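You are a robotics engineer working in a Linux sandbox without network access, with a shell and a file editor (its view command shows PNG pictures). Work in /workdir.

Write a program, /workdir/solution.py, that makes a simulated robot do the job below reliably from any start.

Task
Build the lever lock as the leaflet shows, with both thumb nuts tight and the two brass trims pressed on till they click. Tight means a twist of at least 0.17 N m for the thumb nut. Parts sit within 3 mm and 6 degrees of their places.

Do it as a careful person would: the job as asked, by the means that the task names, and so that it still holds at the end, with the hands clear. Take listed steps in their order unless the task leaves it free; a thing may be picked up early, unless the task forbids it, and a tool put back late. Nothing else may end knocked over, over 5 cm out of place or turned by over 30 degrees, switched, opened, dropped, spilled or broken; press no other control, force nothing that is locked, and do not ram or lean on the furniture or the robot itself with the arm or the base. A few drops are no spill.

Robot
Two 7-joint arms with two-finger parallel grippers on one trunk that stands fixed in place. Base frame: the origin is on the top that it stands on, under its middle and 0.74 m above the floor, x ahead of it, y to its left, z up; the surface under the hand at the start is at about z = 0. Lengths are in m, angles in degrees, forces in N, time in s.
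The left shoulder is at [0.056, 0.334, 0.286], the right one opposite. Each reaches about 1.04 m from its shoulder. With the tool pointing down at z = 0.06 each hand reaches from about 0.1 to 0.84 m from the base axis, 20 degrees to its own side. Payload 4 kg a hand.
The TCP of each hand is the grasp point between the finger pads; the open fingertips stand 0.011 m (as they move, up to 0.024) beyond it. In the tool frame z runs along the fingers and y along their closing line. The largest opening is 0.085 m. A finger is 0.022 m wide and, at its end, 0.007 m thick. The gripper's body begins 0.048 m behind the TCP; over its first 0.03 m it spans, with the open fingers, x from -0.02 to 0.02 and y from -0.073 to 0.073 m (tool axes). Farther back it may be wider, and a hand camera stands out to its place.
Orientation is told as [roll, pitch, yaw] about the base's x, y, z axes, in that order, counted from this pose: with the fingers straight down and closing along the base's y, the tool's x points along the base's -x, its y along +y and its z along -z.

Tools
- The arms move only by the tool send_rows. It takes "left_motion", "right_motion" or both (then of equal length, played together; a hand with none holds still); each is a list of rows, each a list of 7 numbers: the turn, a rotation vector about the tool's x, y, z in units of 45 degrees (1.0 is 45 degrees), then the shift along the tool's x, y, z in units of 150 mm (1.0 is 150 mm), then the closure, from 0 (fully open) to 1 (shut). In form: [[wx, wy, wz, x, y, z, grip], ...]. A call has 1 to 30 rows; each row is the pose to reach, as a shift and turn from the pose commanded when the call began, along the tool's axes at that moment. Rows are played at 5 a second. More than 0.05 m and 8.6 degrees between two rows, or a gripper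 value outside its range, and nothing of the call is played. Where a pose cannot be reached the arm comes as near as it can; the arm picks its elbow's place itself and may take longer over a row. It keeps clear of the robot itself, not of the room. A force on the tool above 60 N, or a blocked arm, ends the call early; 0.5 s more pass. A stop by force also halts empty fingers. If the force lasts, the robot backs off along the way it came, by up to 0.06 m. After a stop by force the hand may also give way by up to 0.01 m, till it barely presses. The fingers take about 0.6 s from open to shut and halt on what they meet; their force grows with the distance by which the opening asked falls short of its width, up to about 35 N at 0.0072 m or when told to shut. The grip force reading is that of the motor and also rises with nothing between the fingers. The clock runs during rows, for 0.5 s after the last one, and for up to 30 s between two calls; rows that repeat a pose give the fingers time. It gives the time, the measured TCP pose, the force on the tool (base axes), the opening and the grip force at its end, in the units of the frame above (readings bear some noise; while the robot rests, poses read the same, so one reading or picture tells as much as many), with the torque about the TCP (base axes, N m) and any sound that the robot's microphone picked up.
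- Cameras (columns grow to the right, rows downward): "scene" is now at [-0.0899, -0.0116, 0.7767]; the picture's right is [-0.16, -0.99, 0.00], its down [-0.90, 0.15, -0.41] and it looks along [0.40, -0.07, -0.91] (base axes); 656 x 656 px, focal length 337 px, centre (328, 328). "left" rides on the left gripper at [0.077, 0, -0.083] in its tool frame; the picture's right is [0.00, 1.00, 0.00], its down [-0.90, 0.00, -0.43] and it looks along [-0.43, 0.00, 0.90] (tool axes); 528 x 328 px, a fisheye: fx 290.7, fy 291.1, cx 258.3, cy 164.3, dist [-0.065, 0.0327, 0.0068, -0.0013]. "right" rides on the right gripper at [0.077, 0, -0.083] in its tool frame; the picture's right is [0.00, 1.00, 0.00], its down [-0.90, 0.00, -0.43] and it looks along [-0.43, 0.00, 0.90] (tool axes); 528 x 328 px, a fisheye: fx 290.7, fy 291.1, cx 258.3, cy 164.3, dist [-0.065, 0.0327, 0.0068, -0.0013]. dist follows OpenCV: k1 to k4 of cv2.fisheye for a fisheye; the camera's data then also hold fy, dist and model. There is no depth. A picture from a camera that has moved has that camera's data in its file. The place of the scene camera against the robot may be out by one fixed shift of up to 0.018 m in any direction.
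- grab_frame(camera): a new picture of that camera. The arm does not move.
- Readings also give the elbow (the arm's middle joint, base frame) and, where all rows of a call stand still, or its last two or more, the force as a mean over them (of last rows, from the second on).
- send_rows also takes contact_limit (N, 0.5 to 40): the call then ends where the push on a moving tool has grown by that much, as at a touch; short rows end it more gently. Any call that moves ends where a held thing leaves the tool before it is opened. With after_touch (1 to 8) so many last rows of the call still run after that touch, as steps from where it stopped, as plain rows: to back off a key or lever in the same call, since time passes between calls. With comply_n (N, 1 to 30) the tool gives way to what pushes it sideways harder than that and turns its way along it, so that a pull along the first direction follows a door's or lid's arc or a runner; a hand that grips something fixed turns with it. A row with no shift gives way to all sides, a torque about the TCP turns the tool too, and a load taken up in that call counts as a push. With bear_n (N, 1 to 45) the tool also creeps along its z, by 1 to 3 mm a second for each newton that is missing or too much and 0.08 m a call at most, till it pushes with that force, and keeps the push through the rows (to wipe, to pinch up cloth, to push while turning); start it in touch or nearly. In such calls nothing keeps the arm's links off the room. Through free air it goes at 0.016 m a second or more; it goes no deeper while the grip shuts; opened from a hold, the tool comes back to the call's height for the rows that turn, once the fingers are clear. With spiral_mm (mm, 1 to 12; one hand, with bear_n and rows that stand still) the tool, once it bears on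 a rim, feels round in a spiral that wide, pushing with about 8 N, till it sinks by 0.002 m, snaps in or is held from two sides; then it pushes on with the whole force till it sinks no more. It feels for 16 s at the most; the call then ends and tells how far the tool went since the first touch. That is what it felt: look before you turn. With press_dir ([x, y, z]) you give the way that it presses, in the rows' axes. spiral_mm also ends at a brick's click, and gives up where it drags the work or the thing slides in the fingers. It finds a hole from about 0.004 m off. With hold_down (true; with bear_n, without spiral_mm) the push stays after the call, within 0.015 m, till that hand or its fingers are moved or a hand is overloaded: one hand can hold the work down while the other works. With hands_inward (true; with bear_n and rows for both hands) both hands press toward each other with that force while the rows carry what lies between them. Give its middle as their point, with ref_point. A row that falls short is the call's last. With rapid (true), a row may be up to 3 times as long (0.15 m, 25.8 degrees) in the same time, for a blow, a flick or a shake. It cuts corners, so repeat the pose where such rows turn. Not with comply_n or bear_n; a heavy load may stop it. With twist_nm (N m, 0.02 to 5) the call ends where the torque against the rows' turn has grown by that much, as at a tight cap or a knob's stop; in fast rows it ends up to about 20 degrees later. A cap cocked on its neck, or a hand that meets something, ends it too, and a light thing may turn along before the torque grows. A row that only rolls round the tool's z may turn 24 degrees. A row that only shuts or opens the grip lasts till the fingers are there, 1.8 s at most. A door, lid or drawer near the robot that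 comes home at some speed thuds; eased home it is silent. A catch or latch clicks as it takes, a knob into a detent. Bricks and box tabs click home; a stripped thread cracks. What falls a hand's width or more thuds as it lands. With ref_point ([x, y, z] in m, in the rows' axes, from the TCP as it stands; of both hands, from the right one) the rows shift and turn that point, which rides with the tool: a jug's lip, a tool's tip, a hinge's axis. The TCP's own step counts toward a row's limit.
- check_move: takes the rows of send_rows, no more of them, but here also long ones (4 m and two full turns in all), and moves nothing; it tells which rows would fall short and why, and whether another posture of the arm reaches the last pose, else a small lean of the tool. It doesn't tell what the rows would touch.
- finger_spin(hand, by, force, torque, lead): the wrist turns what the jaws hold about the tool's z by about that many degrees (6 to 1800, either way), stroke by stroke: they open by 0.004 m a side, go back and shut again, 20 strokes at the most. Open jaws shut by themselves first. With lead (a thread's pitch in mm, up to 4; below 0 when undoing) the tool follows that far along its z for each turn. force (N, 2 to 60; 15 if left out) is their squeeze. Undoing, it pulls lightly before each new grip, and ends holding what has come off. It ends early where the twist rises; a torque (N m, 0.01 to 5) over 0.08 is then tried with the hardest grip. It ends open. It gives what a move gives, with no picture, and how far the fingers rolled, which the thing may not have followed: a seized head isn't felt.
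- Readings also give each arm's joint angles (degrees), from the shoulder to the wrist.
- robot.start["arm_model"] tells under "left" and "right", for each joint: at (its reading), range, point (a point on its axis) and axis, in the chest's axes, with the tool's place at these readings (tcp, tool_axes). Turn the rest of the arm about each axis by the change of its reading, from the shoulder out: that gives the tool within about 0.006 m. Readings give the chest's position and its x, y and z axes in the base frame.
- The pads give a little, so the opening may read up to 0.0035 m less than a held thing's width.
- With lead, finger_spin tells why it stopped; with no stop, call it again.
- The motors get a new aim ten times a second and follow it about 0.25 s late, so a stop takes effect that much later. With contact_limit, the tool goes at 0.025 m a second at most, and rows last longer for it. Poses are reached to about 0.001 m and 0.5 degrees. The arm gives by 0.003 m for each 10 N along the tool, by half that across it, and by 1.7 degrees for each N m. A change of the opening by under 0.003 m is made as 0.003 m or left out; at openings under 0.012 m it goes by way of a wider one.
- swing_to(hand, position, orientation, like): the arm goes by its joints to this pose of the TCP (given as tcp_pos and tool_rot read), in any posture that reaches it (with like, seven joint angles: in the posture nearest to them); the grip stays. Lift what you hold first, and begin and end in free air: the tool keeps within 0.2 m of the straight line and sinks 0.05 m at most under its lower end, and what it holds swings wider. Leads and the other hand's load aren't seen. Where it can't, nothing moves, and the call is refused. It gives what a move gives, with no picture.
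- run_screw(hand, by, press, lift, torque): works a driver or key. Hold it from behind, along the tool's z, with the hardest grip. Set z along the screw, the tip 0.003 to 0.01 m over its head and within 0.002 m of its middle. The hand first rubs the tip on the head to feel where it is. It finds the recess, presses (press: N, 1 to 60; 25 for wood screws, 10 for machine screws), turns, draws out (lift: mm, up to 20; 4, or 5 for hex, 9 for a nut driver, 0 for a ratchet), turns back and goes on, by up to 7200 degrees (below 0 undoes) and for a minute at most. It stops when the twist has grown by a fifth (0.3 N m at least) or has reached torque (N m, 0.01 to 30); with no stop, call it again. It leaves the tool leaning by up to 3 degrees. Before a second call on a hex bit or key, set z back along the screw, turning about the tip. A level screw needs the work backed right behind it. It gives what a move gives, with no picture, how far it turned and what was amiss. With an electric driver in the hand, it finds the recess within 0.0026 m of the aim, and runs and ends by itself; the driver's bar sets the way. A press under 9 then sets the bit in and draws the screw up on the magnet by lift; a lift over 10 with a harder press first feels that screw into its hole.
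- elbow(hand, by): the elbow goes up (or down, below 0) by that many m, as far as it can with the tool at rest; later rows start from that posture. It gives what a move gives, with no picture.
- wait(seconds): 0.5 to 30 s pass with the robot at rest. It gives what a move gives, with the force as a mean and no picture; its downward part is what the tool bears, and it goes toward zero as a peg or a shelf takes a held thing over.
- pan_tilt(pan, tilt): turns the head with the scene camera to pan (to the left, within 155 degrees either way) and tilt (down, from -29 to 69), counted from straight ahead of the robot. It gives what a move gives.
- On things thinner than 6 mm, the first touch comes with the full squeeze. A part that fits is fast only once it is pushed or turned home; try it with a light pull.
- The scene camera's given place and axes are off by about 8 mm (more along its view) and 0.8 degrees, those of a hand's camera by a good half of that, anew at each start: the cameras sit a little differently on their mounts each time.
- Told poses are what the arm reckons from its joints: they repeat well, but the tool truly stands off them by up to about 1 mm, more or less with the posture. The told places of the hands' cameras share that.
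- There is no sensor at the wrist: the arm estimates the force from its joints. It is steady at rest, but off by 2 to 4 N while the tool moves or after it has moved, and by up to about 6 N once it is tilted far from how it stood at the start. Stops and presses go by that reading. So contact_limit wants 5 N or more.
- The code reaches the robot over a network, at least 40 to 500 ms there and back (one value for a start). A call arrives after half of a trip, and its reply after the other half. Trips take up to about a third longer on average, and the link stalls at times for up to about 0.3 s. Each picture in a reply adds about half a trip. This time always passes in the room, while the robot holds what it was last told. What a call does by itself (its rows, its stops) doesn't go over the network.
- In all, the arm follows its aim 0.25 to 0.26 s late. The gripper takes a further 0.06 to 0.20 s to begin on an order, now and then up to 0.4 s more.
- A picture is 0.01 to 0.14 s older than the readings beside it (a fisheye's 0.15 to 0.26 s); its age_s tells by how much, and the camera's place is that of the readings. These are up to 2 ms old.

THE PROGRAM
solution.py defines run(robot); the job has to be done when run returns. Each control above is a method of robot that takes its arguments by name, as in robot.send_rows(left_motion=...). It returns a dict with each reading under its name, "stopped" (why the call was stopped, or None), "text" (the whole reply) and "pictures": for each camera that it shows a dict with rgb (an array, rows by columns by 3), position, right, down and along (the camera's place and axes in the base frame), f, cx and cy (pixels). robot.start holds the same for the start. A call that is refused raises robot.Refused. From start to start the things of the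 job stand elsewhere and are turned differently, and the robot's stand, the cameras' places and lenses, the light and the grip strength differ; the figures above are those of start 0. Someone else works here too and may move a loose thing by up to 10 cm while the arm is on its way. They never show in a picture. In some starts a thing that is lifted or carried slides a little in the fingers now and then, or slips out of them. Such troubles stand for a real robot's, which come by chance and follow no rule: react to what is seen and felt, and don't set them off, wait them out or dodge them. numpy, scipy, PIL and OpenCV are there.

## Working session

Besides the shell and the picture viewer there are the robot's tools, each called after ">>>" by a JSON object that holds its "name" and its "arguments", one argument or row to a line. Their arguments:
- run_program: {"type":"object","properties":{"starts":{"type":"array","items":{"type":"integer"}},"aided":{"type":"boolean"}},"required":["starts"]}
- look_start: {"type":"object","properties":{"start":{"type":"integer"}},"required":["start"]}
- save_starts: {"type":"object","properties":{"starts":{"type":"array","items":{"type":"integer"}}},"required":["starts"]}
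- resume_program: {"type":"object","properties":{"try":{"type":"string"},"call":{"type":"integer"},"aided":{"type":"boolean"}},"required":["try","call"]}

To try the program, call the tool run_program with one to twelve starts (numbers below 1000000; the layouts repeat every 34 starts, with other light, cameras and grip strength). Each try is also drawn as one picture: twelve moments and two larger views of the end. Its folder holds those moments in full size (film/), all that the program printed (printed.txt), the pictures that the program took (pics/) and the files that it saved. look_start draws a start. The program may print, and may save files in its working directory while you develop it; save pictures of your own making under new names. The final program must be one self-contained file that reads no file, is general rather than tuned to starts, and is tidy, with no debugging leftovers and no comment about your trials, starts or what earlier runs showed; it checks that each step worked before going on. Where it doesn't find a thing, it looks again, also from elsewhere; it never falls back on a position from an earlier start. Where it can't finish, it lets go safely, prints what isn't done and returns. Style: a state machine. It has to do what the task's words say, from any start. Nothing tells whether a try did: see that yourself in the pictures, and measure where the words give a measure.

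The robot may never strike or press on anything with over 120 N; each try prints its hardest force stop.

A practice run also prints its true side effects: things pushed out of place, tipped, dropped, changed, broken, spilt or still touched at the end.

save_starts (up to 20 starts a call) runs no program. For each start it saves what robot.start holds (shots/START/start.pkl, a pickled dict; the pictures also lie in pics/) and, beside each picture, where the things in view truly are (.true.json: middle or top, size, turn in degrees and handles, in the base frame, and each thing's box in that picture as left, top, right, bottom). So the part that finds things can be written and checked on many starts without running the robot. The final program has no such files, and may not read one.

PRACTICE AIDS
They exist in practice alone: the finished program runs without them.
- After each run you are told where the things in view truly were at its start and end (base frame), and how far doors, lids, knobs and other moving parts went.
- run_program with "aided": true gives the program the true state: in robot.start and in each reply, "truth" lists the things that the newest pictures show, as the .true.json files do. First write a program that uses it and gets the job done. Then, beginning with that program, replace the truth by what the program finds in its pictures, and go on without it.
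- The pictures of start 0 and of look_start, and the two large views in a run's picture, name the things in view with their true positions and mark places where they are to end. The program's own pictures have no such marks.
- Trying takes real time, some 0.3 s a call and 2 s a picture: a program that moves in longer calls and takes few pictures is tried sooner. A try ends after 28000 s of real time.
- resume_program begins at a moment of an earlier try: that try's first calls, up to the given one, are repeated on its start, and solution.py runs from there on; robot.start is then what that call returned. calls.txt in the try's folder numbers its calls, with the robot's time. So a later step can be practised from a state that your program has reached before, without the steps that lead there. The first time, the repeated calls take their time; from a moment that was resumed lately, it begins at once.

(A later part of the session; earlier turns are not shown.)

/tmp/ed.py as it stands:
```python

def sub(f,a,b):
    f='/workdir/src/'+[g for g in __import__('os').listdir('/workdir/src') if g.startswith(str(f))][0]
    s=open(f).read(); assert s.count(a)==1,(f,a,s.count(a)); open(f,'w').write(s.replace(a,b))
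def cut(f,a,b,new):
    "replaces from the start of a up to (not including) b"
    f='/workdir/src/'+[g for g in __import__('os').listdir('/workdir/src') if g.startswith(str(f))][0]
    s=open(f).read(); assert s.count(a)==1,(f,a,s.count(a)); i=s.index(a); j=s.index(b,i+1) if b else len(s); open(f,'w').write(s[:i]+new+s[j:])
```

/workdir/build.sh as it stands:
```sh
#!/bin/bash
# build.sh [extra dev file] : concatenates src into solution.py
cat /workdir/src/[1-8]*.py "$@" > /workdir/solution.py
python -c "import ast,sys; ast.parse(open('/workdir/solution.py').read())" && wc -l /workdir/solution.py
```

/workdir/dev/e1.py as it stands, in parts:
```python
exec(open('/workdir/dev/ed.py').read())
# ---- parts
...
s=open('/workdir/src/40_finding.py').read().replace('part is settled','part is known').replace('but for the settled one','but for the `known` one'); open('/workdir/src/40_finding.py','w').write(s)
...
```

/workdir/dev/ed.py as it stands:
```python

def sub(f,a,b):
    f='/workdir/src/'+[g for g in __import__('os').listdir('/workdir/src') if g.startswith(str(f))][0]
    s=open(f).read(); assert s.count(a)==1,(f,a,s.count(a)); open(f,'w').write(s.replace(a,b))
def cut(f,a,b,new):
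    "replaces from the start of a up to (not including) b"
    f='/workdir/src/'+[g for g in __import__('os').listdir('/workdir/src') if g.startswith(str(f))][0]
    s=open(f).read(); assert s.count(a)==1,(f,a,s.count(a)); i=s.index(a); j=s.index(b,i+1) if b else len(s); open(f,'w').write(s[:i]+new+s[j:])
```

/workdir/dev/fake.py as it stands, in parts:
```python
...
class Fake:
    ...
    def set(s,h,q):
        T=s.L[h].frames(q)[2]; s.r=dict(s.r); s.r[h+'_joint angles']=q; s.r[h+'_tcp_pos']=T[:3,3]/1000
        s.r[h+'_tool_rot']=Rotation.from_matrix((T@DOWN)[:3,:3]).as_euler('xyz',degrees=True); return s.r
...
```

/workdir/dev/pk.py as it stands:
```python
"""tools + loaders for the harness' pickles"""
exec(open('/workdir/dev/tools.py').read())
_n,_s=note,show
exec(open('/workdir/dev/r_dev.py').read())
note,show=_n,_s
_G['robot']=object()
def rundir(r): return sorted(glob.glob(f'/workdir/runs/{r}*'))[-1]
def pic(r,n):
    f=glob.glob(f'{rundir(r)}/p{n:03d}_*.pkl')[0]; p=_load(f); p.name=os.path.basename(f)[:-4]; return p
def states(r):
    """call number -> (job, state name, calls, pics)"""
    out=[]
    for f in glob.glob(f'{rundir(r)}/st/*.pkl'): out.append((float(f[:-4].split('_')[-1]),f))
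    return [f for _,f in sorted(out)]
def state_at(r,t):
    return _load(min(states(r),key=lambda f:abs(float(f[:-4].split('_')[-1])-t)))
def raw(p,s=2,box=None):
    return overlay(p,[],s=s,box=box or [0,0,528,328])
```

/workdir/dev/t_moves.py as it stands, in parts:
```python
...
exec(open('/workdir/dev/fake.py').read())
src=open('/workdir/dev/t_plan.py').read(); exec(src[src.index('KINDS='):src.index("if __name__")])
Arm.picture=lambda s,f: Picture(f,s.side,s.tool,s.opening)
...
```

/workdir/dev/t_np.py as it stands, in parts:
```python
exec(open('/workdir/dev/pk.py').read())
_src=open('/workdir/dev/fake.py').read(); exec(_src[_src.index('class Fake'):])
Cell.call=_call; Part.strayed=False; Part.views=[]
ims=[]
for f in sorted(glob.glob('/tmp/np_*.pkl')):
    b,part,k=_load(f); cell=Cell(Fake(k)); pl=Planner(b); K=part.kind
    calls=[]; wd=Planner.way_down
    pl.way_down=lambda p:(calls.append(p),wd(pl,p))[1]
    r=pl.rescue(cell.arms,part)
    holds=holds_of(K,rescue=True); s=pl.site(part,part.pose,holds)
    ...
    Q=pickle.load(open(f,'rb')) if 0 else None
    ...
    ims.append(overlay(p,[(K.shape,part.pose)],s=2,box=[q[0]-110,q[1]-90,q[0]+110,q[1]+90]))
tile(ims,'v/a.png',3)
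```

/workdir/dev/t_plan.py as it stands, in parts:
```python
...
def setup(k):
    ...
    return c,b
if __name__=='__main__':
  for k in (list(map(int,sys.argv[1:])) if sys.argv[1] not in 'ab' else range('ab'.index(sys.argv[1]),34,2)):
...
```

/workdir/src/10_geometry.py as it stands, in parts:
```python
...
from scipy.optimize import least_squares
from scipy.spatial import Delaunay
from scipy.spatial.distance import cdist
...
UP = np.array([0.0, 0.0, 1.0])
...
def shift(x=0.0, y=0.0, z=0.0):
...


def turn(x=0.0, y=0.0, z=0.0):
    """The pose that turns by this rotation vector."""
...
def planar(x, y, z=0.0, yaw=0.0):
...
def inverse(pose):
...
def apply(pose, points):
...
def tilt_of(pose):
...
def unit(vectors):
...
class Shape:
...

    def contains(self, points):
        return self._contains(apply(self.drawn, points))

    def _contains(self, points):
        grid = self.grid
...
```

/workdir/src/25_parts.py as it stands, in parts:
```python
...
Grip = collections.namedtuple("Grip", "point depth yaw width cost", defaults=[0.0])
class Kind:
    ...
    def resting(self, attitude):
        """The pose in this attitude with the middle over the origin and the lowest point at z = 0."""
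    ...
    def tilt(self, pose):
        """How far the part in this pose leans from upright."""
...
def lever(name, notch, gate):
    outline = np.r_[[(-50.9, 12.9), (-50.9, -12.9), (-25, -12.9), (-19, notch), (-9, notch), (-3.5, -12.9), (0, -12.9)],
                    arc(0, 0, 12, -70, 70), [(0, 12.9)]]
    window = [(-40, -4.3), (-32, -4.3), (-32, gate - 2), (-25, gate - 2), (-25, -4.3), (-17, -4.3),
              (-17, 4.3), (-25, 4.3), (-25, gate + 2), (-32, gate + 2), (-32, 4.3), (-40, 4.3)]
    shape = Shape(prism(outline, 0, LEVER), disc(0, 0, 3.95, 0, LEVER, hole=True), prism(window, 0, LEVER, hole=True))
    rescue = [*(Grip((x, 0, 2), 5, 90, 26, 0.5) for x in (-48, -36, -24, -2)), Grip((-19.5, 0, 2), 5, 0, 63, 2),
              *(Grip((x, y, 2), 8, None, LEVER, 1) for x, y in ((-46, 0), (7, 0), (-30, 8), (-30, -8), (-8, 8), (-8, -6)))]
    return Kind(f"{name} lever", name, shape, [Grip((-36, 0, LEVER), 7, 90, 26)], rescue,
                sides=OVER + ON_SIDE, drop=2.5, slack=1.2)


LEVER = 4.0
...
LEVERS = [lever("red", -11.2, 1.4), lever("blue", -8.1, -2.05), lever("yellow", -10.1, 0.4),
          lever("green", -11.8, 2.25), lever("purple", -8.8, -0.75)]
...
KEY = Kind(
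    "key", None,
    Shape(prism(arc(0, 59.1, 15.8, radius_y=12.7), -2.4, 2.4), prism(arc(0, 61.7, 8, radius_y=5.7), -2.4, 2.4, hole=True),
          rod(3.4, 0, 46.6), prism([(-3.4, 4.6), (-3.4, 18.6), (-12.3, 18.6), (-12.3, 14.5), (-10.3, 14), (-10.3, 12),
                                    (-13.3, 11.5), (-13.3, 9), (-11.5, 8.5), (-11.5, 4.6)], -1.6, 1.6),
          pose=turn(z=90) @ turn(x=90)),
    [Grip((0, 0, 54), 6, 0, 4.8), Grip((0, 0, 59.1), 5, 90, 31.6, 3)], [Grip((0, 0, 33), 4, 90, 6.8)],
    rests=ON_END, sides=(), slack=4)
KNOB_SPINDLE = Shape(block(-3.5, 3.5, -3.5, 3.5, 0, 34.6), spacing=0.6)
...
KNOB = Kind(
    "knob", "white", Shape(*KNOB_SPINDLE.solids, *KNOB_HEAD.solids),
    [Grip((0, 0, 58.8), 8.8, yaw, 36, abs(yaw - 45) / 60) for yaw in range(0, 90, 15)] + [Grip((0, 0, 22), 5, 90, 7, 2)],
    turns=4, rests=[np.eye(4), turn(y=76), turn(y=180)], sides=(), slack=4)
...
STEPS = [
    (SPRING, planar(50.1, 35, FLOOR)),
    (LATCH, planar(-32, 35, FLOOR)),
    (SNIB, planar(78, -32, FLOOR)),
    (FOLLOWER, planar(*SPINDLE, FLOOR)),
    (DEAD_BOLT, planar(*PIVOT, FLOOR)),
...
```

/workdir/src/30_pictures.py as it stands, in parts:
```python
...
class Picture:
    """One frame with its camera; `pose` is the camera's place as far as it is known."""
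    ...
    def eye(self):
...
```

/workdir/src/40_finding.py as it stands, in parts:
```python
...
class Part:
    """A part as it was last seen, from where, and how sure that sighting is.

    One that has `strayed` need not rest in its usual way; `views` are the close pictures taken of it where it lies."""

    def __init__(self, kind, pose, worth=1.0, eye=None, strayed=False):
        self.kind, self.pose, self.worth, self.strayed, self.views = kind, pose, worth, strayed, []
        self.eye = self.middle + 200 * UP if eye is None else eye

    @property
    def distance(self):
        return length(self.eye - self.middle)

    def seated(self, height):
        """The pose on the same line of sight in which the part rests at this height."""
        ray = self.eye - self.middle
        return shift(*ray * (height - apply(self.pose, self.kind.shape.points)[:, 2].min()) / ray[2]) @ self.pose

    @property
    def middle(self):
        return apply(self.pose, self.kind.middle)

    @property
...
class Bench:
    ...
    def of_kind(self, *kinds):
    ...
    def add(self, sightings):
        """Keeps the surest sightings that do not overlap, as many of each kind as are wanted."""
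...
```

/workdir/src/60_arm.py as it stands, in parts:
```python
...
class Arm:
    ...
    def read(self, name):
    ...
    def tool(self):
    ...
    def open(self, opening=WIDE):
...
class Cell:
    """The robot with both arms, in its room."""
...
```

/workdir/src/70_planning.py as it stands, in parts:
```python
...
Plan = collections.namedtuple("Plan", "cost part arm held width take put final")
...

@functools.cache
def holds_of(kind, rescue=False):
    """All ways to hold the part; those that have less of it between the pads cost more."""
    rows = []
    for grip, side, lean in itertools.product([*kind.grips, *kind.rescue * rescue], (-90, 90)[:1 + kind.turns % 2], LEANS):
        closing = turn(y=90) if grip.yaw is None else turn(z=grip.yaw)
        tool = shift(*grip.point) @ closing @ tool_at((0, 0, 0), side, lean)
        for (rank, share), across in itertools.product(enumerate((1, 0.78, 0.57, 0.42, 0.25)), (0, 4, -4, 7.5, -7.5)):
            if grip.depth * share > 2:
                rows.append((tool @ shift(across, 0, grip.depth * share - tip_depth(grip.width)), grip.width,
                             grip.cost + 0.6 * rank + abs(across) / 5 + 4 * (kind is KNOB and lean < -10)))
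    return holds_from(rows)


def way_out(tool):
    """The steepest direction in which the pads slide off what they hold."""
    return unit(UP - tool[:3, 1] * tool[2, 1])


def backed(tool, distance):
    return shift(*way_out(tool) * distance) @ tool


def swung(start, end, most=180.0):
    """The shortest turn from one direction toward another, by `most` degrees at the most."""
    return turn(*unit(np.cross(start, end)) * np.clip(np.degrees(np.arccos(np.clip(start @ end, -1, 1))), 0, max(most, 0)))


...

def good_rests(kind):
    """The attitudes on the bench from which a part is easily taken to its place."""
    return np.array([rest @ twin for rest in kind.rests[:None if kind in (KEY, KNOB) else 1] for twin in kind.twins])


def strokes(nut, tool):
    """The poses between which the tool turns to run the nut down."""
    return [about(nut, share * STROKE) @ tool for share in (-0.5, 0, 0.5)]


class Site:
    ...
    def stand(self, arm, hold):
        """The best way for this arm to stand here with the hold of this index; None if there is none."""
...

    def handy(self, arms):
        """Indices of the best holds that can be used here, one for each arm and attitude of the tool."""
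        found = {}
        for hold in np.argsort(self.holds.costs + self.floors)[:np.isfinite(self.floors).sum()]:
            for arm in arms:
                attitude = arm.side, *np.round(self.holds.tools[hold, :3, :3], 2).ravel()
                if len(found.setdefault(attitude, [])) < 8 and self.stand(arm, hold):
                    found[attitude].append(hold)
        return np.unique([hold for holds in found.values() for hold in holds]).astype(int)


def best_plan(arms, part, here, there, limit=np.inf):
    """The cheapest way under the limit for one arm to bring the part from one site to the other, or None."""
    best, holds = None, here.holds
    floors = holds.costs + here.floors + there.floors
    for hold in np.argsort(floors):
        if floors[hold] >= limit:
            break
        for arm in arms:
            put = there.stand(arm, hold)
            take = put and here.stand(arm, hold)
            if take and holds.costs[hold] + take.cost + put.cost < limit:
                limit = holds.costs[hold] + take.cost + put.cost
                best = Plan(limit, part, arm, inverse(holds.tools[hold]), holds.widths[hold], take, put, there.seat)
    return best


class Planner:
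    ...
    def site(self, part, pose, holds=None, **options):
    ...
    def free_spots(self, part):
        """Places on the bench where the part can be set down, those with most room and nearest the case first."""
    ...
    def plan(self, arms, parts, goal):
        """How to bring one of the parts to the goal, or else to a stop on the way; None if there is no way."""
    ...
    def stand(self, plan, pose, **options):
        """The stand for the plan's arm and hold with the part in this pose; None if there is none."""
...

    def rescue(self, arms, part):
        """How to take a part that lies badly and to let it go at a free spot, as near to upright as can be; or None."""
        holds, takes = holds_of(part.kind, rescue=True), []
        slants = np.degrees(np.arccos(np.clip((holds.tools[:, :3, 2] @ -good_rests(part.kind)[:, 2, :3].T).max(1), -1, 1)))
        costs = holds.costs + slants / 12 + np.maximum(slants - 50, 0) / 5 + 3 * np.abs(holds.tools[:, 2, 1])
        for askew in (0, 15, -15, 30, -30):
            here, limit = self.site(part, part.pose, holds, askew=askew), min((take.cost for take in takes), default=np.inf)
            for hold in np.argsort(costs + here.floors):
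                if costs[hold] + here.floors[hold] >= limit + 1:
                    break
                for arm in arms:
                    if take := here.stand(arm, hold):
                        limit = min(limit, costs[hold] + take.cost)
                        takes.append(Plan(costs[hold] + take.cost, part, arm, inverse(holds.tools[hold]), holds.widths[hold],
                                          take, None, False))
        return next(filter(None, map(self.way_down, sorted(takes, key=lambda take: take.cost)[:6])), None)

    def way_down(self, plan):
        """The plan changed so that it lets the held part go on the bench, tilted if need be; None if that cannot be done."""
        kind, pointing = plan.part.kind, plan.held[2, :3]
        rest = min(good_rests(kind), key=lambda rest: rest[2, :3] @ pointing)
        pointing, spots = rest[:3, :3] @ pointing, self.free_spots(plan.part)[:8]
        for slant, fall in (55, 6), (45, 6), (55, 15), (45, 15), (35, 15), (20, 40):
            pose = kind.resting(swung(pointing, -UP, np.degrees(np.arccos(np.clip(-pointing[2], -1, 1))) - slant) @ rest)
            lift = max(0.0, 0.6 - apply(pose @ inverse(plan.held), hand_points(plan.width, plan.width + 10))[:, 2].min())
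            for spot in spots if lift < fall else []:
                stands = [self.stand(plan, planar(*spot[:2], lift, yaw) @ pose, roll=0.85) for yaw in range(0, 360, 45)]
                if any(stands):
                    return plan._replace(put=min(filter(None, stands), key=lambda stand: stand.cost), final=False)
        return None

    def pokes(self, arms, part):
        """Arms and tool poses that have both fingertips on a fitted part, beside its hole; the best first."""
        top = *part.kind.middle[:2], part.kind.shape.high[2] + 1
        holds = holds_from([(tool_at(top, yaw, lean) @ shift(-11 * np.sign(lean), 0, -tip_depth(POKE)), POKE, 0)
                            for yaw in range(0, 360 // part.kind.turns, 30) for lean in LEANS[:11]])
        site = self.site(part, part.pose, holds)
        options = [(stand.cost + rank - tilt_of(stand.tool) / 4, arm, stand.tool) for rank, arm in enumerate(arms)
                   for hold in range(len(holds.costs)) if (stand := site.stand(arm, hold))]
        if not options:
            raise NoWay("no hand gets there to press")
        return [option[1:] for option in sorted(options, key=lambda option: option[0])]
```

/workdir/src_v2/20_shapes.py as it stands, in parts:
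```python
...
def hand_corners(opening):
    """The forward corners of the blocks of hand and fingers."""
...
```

View /workdir/v/a.png

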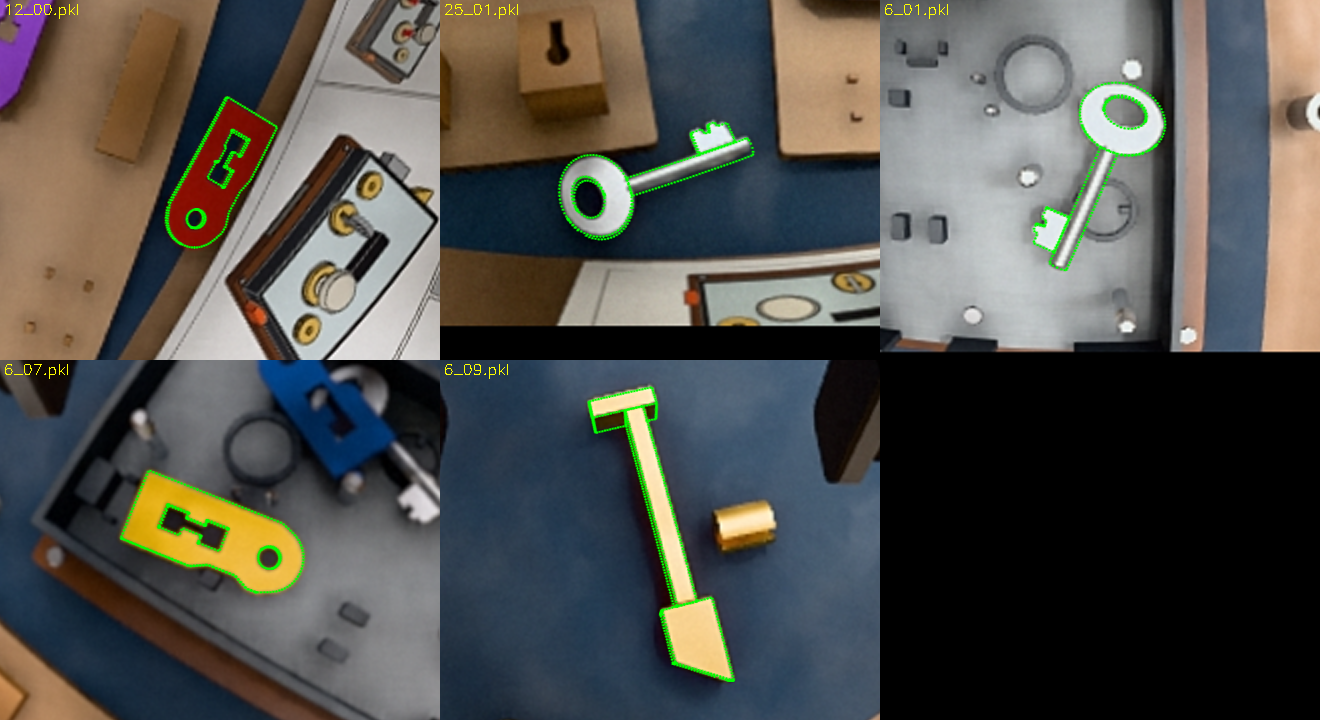

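```bash
cd /workdir && cat > /tmp/e3.py <<'EOF'
exec(open('/workdir/dev/ed.py').read())
sub(10,"from scipy.spatial import Delaunay","from scipy.spatial import ConvexHull, Delaunay")
sub(10,'''    def contains(self, points):
        return self._contains(apply(self.drawn, points))

''','''    @property
    def centre(self):
        """The centre of mass."""
        return apply(inverse(self.drawn), self.low + (np.argwhere(self.grid).mean(0)[::-1] - 2) * self.CELL)

''')
sub(25,'''    rescue = [*(Grip((x, 0, 2), 5, 90, 26, 0.5) for x in (-48, -36, -24, -2)), Grip((-19.5, 0, 2), 5, 0, 63, 2),
''','''    edges = (-48, 90, 26, 1), (-36, 90, 26, 0.5), (-26, 90, 26, 0.3), (-1, 90, 26, 1), (-19.5, 0, 63, 2)
    rescue = [*(Grip((x, 0, z), 7, *edge) for x, *edge in edges for z in (0, LEVER)),
''')
sub(25,'''    [Grip((0, 0, 54), 6, 0, 4.8), Grip((0, 0, 59.1), 5, 90, 31.6, 3)], [Grip((0, 0, 33), 4, 90, 6.8)],
''','''    [Grip((0, 0, 54), 6, 0, 4.8), *(Grip((x, 0, 59.1), 5, 90, 31.6, 3 + abs(x) / 2) for x in (0, 2.4, -2.4))],
    [Grip((x, 0, z), 5.6, 90, 6.8, (34 - z) / 10) for x in (3.4, -3.4) for z in (31, 34)]
    + [Grip((x, 0, 11), 3.8, 90, 16.7, 2) for x in (1.6, -1.6)],
''')
sub(70,'''        for (rank, share), across in itertools.product(enumerate((1, 0.78, 0.57, 0.42, 0.25)), (0, 4, -4, 7.5, -7.5)):
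''','''        acrosses = (0, 4, -4, 7.5, -7.5, 9, -9)[:7 if rescue else 5]
        for (rank, share), across in itertools.product(enumerate((1, 0.78, 0.57, 0.42, 0.25)), acrosses):
''')
sub(70,'''def swung(start, end, most=180.0):
    """The shortest turn from one direction toward another, by `most` degrees at the most."""
    return turn(*unit(np.cross(start, end)) * np.clip(np.degrees(np.arccos(np.clip(start @ end, -1, 1))), 0, max(most, 0)))
''','''def swung(start, end):
    """The shortest turn from one direction to another."""
    return turn(*unit(np.cross(start, end) + (1e-9, 0, 0)) * np.degrees(np.arccos(np.clip(start @ end, -1, 1))))
''')
cut(70,'''def good_rests(kind):''','''def strokes(''','''@functools.cache
def outer_faces(kind):
    """The faces of the part's hull, each as its normal divided by its distance from the centre of mass."""
    planes = np.unique(ConvexHull(kind.shape.points - kind.shape.centre).equations.round(3), axis=0)
    return planes[:, :3] / -planes[:, 3:]


def tumbles(kind, tool, width):
    """Ways to let go of a part that is held so: the directions in its axes that point down, the heights and the costs.

    What counts most is how near to a good rest the part will topple."""
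    good = np.array([-(rest @ twin)[2, :3] for rest in kind.rests[:None if kind in (KEY, KNOB) else 1] for twin in kind.twins])
    slants = [(turn(z=yaw) @ turn(y=slant))[:3, 2] for slant in (25, 42, 55) for yaw in range(0, 360, 45)]
    downs = np.r_[[good[np.argmax(good @ tool[:3, 2])]], np.array([UP, *slants]) @ tool[:3, :3].T]
    faces, landed = outer_faces(kind), downs[:, None] + 0.13 * np.r_[np.eye(3), -np.eye(3)]
    for _ in range(6):
        landed = unit(faces[np.argmax(landed @ faces.T, -1)])
    part, hand = ((points @ downs.T).max(0) for points in (kind.shape.points, apply(tool, hand_corners(width + 10))))
    heights, upright = np.maximum(0, 0.8 + hand - part), downs @ tool[:3, 2]
    costs = 12 * np.arccos(np.clip((landed @ good.T).max(-1), -1, 1)).mean(1) + 2 * np.arccos(np.clip((downs @ good.T).max(1), -1, 1))
    return downs, heights, np.where(upright > 0.52, costs + heights / 3 + 2 * (1 - upright), np.inf)


''')
cut(70,'''    def rescue(self, arms, part):''','''    def pokes(''','''    def rescue(self, arms, part):
        """How to take a part that lies badly and to let it go at a free spot, as near to upright as can be; or None."""
        holds, best, tried = holds_of(part.kind, rescue=True), None, set()
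        ends = functools.cache(lambda hold: tumbles(part.kind, holds.tools[hold], holds.widths[hold])[2].min())
        for askew in (0, 15, -15, 30, -30):
            here = self.site(part, part.pose, holds, askew=askew)
            floors = {hold: holds.costs[hold] + here.floors[hold] + ends(hold) for hold in np.flatnonzero(np.isfinite(here.floors))}
            for hold, arm in itertools.product(sorted(floors, key=floors.get), arms):
                limit, attitude = best.cost if best else np.inf, (arm.side, *np.round(holds.tools[hold, :3, :3], 2).ravel())
                if floors[hold] >= limit or len(tried) > (8 if best else 40):
                    break
                take = attitude not in tried and here.stand(arm, hold)
                if take and holds.costs[hold] + take.cost + ends(hold) < limit:
                    tried.add(attitude)
                    best = self.way_down(Plan(holds.costs[hold] + take.cost, part, arm, inverse(holds.tools[hold]),
                                              holds.widths[hold], take, None, False), limit) or best
        return best

    def way_down(self, plan, limit=np.inf):
        """The plan changed so that it lets the held part go on the bench; None if that cannot be done under the limit."""
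        kind, spots = plan.part.kind, self.free_spots(plan.part)[:6]
        for down, height, cost in sorted(zip(*tumbles(kind, inverse(plan.held), plan.width)), key=lambda way: way[2]):
            for spot in spots if plan.cost + cost < limit else []:
                poses = (planar(*spot[:2], height, yaw) @ kind.resting(swung(down, -UP)) for yaw in range(0, 360, 45))
                if stands := [stand for pose in poses if (stand := self.stand(plan, pose, roll=0.85))]:
                    return plan._replace(cost=plan.cost + cost, put=min(stands, key=lambda stand: stand.cost), final=False)
        return None

''')
EOF
python /tmp/e3.py; grep -n "contains\|good_rests" src/*.py; cat > dev/t_tum.py <<'EOF'
# for each kind and side, on a free spot: what is the plan, where does it topple to
exec(open('/workdir/dev/fake.py').read())
src=open('/workdir/dev/t_plan.py').read(); exec(src[src.index('KINDS='):src.index("if __name__")])
Arm.picture=lambda s,f: Picture(f,s.side,s.tool,s.opening)
k=int(sys.argv[1]); _,b=setup(k); cell=Cell(Fake(k)); pl=Planner(b); rng=np.random.default_rng(k); seen=set()
def land(K,T):
    f=outer_faces(K); d=-T[2,:3]
    for _ in range(8): d=unit(f[np.argmax(f@d)])
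    return planar(*apply(T,K.middle)[:2],0,0)@K.resting(swung(T[:3,:3]@d,-UP)@shift(*-T[:3,3])@T)
for K,G in STEPS:
    old=b.of_kind(K)[:1]; b.loose=[q for q in b.loose if q not in old]
    if K not in seen and K not in LEVERS[1:]:
      seen.add(K)
      for side in K.sides:
        if K.tilt(side)<5 : continue
        part=Part(K,np.eye(4),1,strayed=True); spot=pl.free_spots(part)[rng.integers(4)]
        part.pose=land(K,planar(*spot,rng.uniform(0,360))@K.resting(side)); out=[round(K.tilt(part.pose))]; t0=time.time()
        b.loose.append(part)
        for _ in range(5):
            p=pl.plan(cell.arms,[part],b.case@shift(z=K.drop)@G)
            if not p: out.append('NONE'); break
            out.append(f'{p.arm.side[0]} w{p.width:.0f} {180-tilt_of(p.take.tool):.0f}/{180-tilt_of(p.put.tool):.0f} c{p.cost:.0f}'+(' FINAL' if p.final else f' h{apply(p.put.pose,K.shape.points)[:,2].min():.0f} t{K.tilt(p.put.pose):.0f}'))
            if p.final: break
            part.pose=land(K,p.put.pose); out[-1]+=f'>{K.tilt(part.pose):.0f}'
        b.loose.remove(part); print(K.name,'%.0fs'%(time.time()-t0),*out,sep=' | ',flush=True)
    b.fitted.append((K,G))
EOF
export OMP_NUM_THREADS=1; timeout 570 python dev/t_tum.py 6 > /tmp/t6.txt 2>&1 & timeout 570 python dev/t_np.py; wait; cat /tmp/t6.txt
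```

```text
src/10_geometry.py:211:    def _contains(self, points):
src/10_geometry.py:231:            hidden[hit] = self._contains(points[hit, None] + way[hit, None] * steps[..., None]).any(1)
/tmp/np_12_00.pkl red lever z -0.2 finite 72 takes [] None
spring | 7s | 90 | l w13 6/42 c4 h0 t42>5 | l w13 5/0 c9 FINAL
latch bolt | 74s | 179 | l w8 39/42 c48 h0 t151>179 | r w8 49/55 c49 h1 t145>179 | r w8 47/55 c49 h0 t145>179 | r w8 47/55 c49 h0 t145>179 | r w8 47/55 c49 h0 t145>179
latch bolt | 3s | 90 | l w16 6/42 c3 h0 t48>0 | l w8 0/0 c3 FINAL
latch bolt | 4s | 90 | r w16 18/55 c5 h0 t35>0 | r w8 0/0 c3 FINAL
snib | 2s | 90 | l w28 6/55 c4 h0 t33>0 | l w28 0/0 c1 FINAL
snib | 2s | 90 | r w18 2/55 c3 h0 t33>0 | l w28 0/0 c2 FINAL
snib | 2s | 90 | l w22 2/55 c4 h0 t33>0 | l w28 0/0 c1 FINAL
follower | 3s | 180 | r w22 56/55 c10 h0 t69>0 | r w22 0/0 c0 FINAL
follower | 2s | 90 | l w22 5/55 c6 h0 t55>0 | r w22 0/0 c0 FINAL
follower | 2s | 90 | l w22 10/55 c5 h0 t55>0 | l w22 0/0 c0 FINAL
follower | 2s | 90 | l w22 10/55 c6 h0 t55>0 | l w22 0/0 c0 FINAL
follower | 2s | 90 | l w22 5/55 c6 h0 t55>0 | r w22 0/0 c0 FINAL
dead bolt | 3s | 172 | r w28 56/55 c17 h0 t77>0 | l w28 0/0 c3 FINAL
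dead bolt | 3s | 90 | l w18 2/55 c3 h0 t55>0 | r w28 0/0 c3 FINAL
dead bolt | 3s | 90 | r w18 2/55 c3 h0 t55>0 | l w28 0/0 c3 FINAL
red lever | 1s | 180 | l w26 48/55 c11 h0 t77>0 | r w26 0/0 c3 FINAL
red lever | 3s | 90 | l w4 2/42 c4 h0 t48>0 | r w26 0/0 c3 FINAL
red lever | 3s | 90 | r w4 6/42 c4 h0 t48>0 | l w26 0/0 c3 FINAL
sleeve | 3s | 90 | r w14 15/56 c6 h-0 t21>0 | r w14 0/0 c1 FINAL
key barrel | 2s | 90 | r w18 6/55 c2 h0 t29>0 | r w18 0/0 c1 FINAL
key barrel | 2s | 90 | r w18 6/55 c2 h0 t29>0 | l w18 0/0 c1 FINAL
key barrel | 2s | 90 | r w18 6/55 c3 h0 t29>0 | l w18 0/0 c1 FINAL
thumb nut | 7s | 180 | r w23 48/25 c30 h0 t107>90 | l w23 8/25 c3 h0 t59>0 | r w23 0/0 c0 FINAL
thumb nut | 4s | 90 | l w23 8/25 c4 h0 t59>0 | r w23 0/0 c0 FINAL
oval trim | 1s | 90 | l w34 4/42 c4 h0 t50>0 | r w34 0/0 c3 FINAL
oval trim | 2s | 90 | r w8 1/25 c4 h0 t65>0 | l w34 0/0 c3 FINAL
round trim | 3s | 90 | r w33 15/42 c3 h0 t34>0 | l w33 0/0 c0 FINAL
key | 6s | 90 | r w32 54/36 c20 FINAL
key | 49s | 90 | l w7 2/2 c1 h0 t90>90 | l w7 2/2 c1 h0 t90>90 | l w7 2/2 c1 h0 t90>90 | l w7 2/2 c1 h0 t90>90 | l w7 2/2 c1 h0 t90>90
knob | 27s | 76 | r w36 59/20 c14 FINAL
knob | 29s | 180 | r w36 56/48 c13 h0 t76>76 | l w36 57/20 c10 FINALTraceback (most recent call last):
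  File "/workdir/dev/t_np.py", line 9, in <module>
    r=pl.rescue(cell.arms,part)
  File "/workdir/src/70_planning.py", line 266, in rescue
    best = self.way_down(Plan(holds.costs[hold] + take.cost, part, arm, inverse(holds.tools[hold]),
           ~~~~~~~~~~~~~^^^^^^^^^^^^^^^^^^^^^^^^^^^^^^^^^^^^^^^^^^^^^^^^^^^^^^^^^^^^^^^^^^^^^^^^^^^
                              holds.widths[hold], take, None, False), limit) or best
                              ^^^^^^^^^^^^^^^^^^^^^^^^^^^^^^^^^^^^^^^^^^^^^^
TypeError: <lambda>() takes 1 positional argument but 2 were given
```

```bash
cd /workdir && cat > /tmp/e4.py <<'EOF'
exec(open('/workdir/dev/ed.py').read())
cut(70,'''    def handy(self, arms):''','''def best_plan(''','''    def handy(self, arms):
        """Indices of the holds that can be used here, as far as the tool's attitude tells."""
        holds, found = np.argsort(self.holds.costs + self.floors)[:np.isfinite(self.floors).sum()], set()
        attitudes = list(map(tuple, np.round(self.holds.tools[holds, :3, :3], 2).reshape(-1, 9)))
        for hold, attitude in zip(holds, attitudes):
            if attitude not in found and any(self.stand(arm, hold) for arm in arms):
                found.add(attitude)
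        return holds[[attitude in found for attitude in attitudes]]


''')
sub(70,'''    return downs, heights, np.where(upright > 0.52, costs + heights / 3 + 2 * (1 - upright), np.inf)''','''    usable = (upright > 0.52) & (np.ptp(kind.shape.points @ downs.T, axis=0) < 100)
    return downs, heights, np.where(usable, costs + heights / 3 + 2 * (1 - upright), np.inf)''')
EOF
python /tmp/e4.py; sed -i 's/lambda p:(calls.append(p),wd(pl,p))/lambda p,l:(calls.append(p),wd(pl,p,l))/' dev/t_np.py; export OMP_NUM_THREADS=1; timeout 570 python dev/t_tum.py 6 > /tmp/t6.txt 2>&1 & (timeout 200 python dev/t_np.py | cut -c1-200; timeout 370 python dev/t_moves.py 0 9 14); wait; grep -e latch -e key -e knob /tmp/t6.txt
```

```text
/tmp/np_12_00.pkl red lever z -0.2 finite 72 takes [] None
/tmp/np_25_01.pkl key z -0.1 finite 252 takes [(np.float64(8.0), 'right', 6, np.float64(6.8)), (np.float64(7.9), 'right', 6, np.float64(6.8)), (np.float64(5.9), 'right', 2, np.float64(16.7)), (np.floa
/tmp/np_6_01.pkl key z 22.7 finite 1207 takes [(np.float64(8.8), 'left', 15, np.float64(6.8)), (np.float64(8.6), 'right', 15, np.float64(6.8)), (np.float64(5.2), 'left', 8, np.float64(6.8)), (np.float
/tmp/np_6_07.pkl yellow lever z 22.4 finite 146 takes [(np.float64(8.9), 'left', 3, np.float64(26.0)), (np.float64(7.5), 'right', 3, np.float64(26.0)), (np.float64(7.3), 'left', 3, np.float64(26.0)), 
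/tmp/np_6_09.pkl latch bolt z -0.0 finite 1610 takes [(np.float64(2.5), 'left', 9, np.float64(8.0)), (np.float64(2.4), 'right', 9, np.float64(8.0)), (np.float64(1.9), 'left', 9, np.float64(8.0))] 25.9
0 61s hops 8.2 20 | 
9 30s hops 7.6 15 | 
14 51s hops 8.5 21 | latch bolt: high
latch bolt | 7s | 179 | l w8 7/55 c25 h2 t125>90 | r w16 14/55 c4 h3 t35>0 | l w8 0/0 c3 FINAL
latch bolt | 4s | 90 | l w16 6/42 c3 h0 t48>0 | l w8 0/0 c3 FINAL
latch bolt | 4s | 90 | r w16 18/55 c5 h0 t35>0 | r w8 0/0 c3 FINAL
key barrel | 2s | 90 | r w18 6/55 c2 h0 t29>0 | r w18 0/0 c1 FINAL
key barrel | 2s | 90 | r w18 6/55 c2 h0 t29>0 | l w18 0/0 c1 FINAL
key barrel | 3s | 90 | r w18 6/55 c3 h0 t29>0 | l w18 0/0 c1 FINAL
key | 2s | 90 | r w32 54/36 c20 FINAL
key | 4s | 90 | l w32 2/2 c7 h0 t90>90 | l w32 54/36 c18 FINAL
knob | 16s | 76 | r w36 59/20 c14 FINAL
knob | 19s | 180 | r w36 56/48 c13 h0 t76>76 | l w36 57/20 c10 FINAL
```

```bash
cd /workdir && ./build.sh dev/r_dev.py dev/r_inj.py && rm -rf src_v3 && cp -r src src_v3
```

```text
2834 /workdir/solution.py
```

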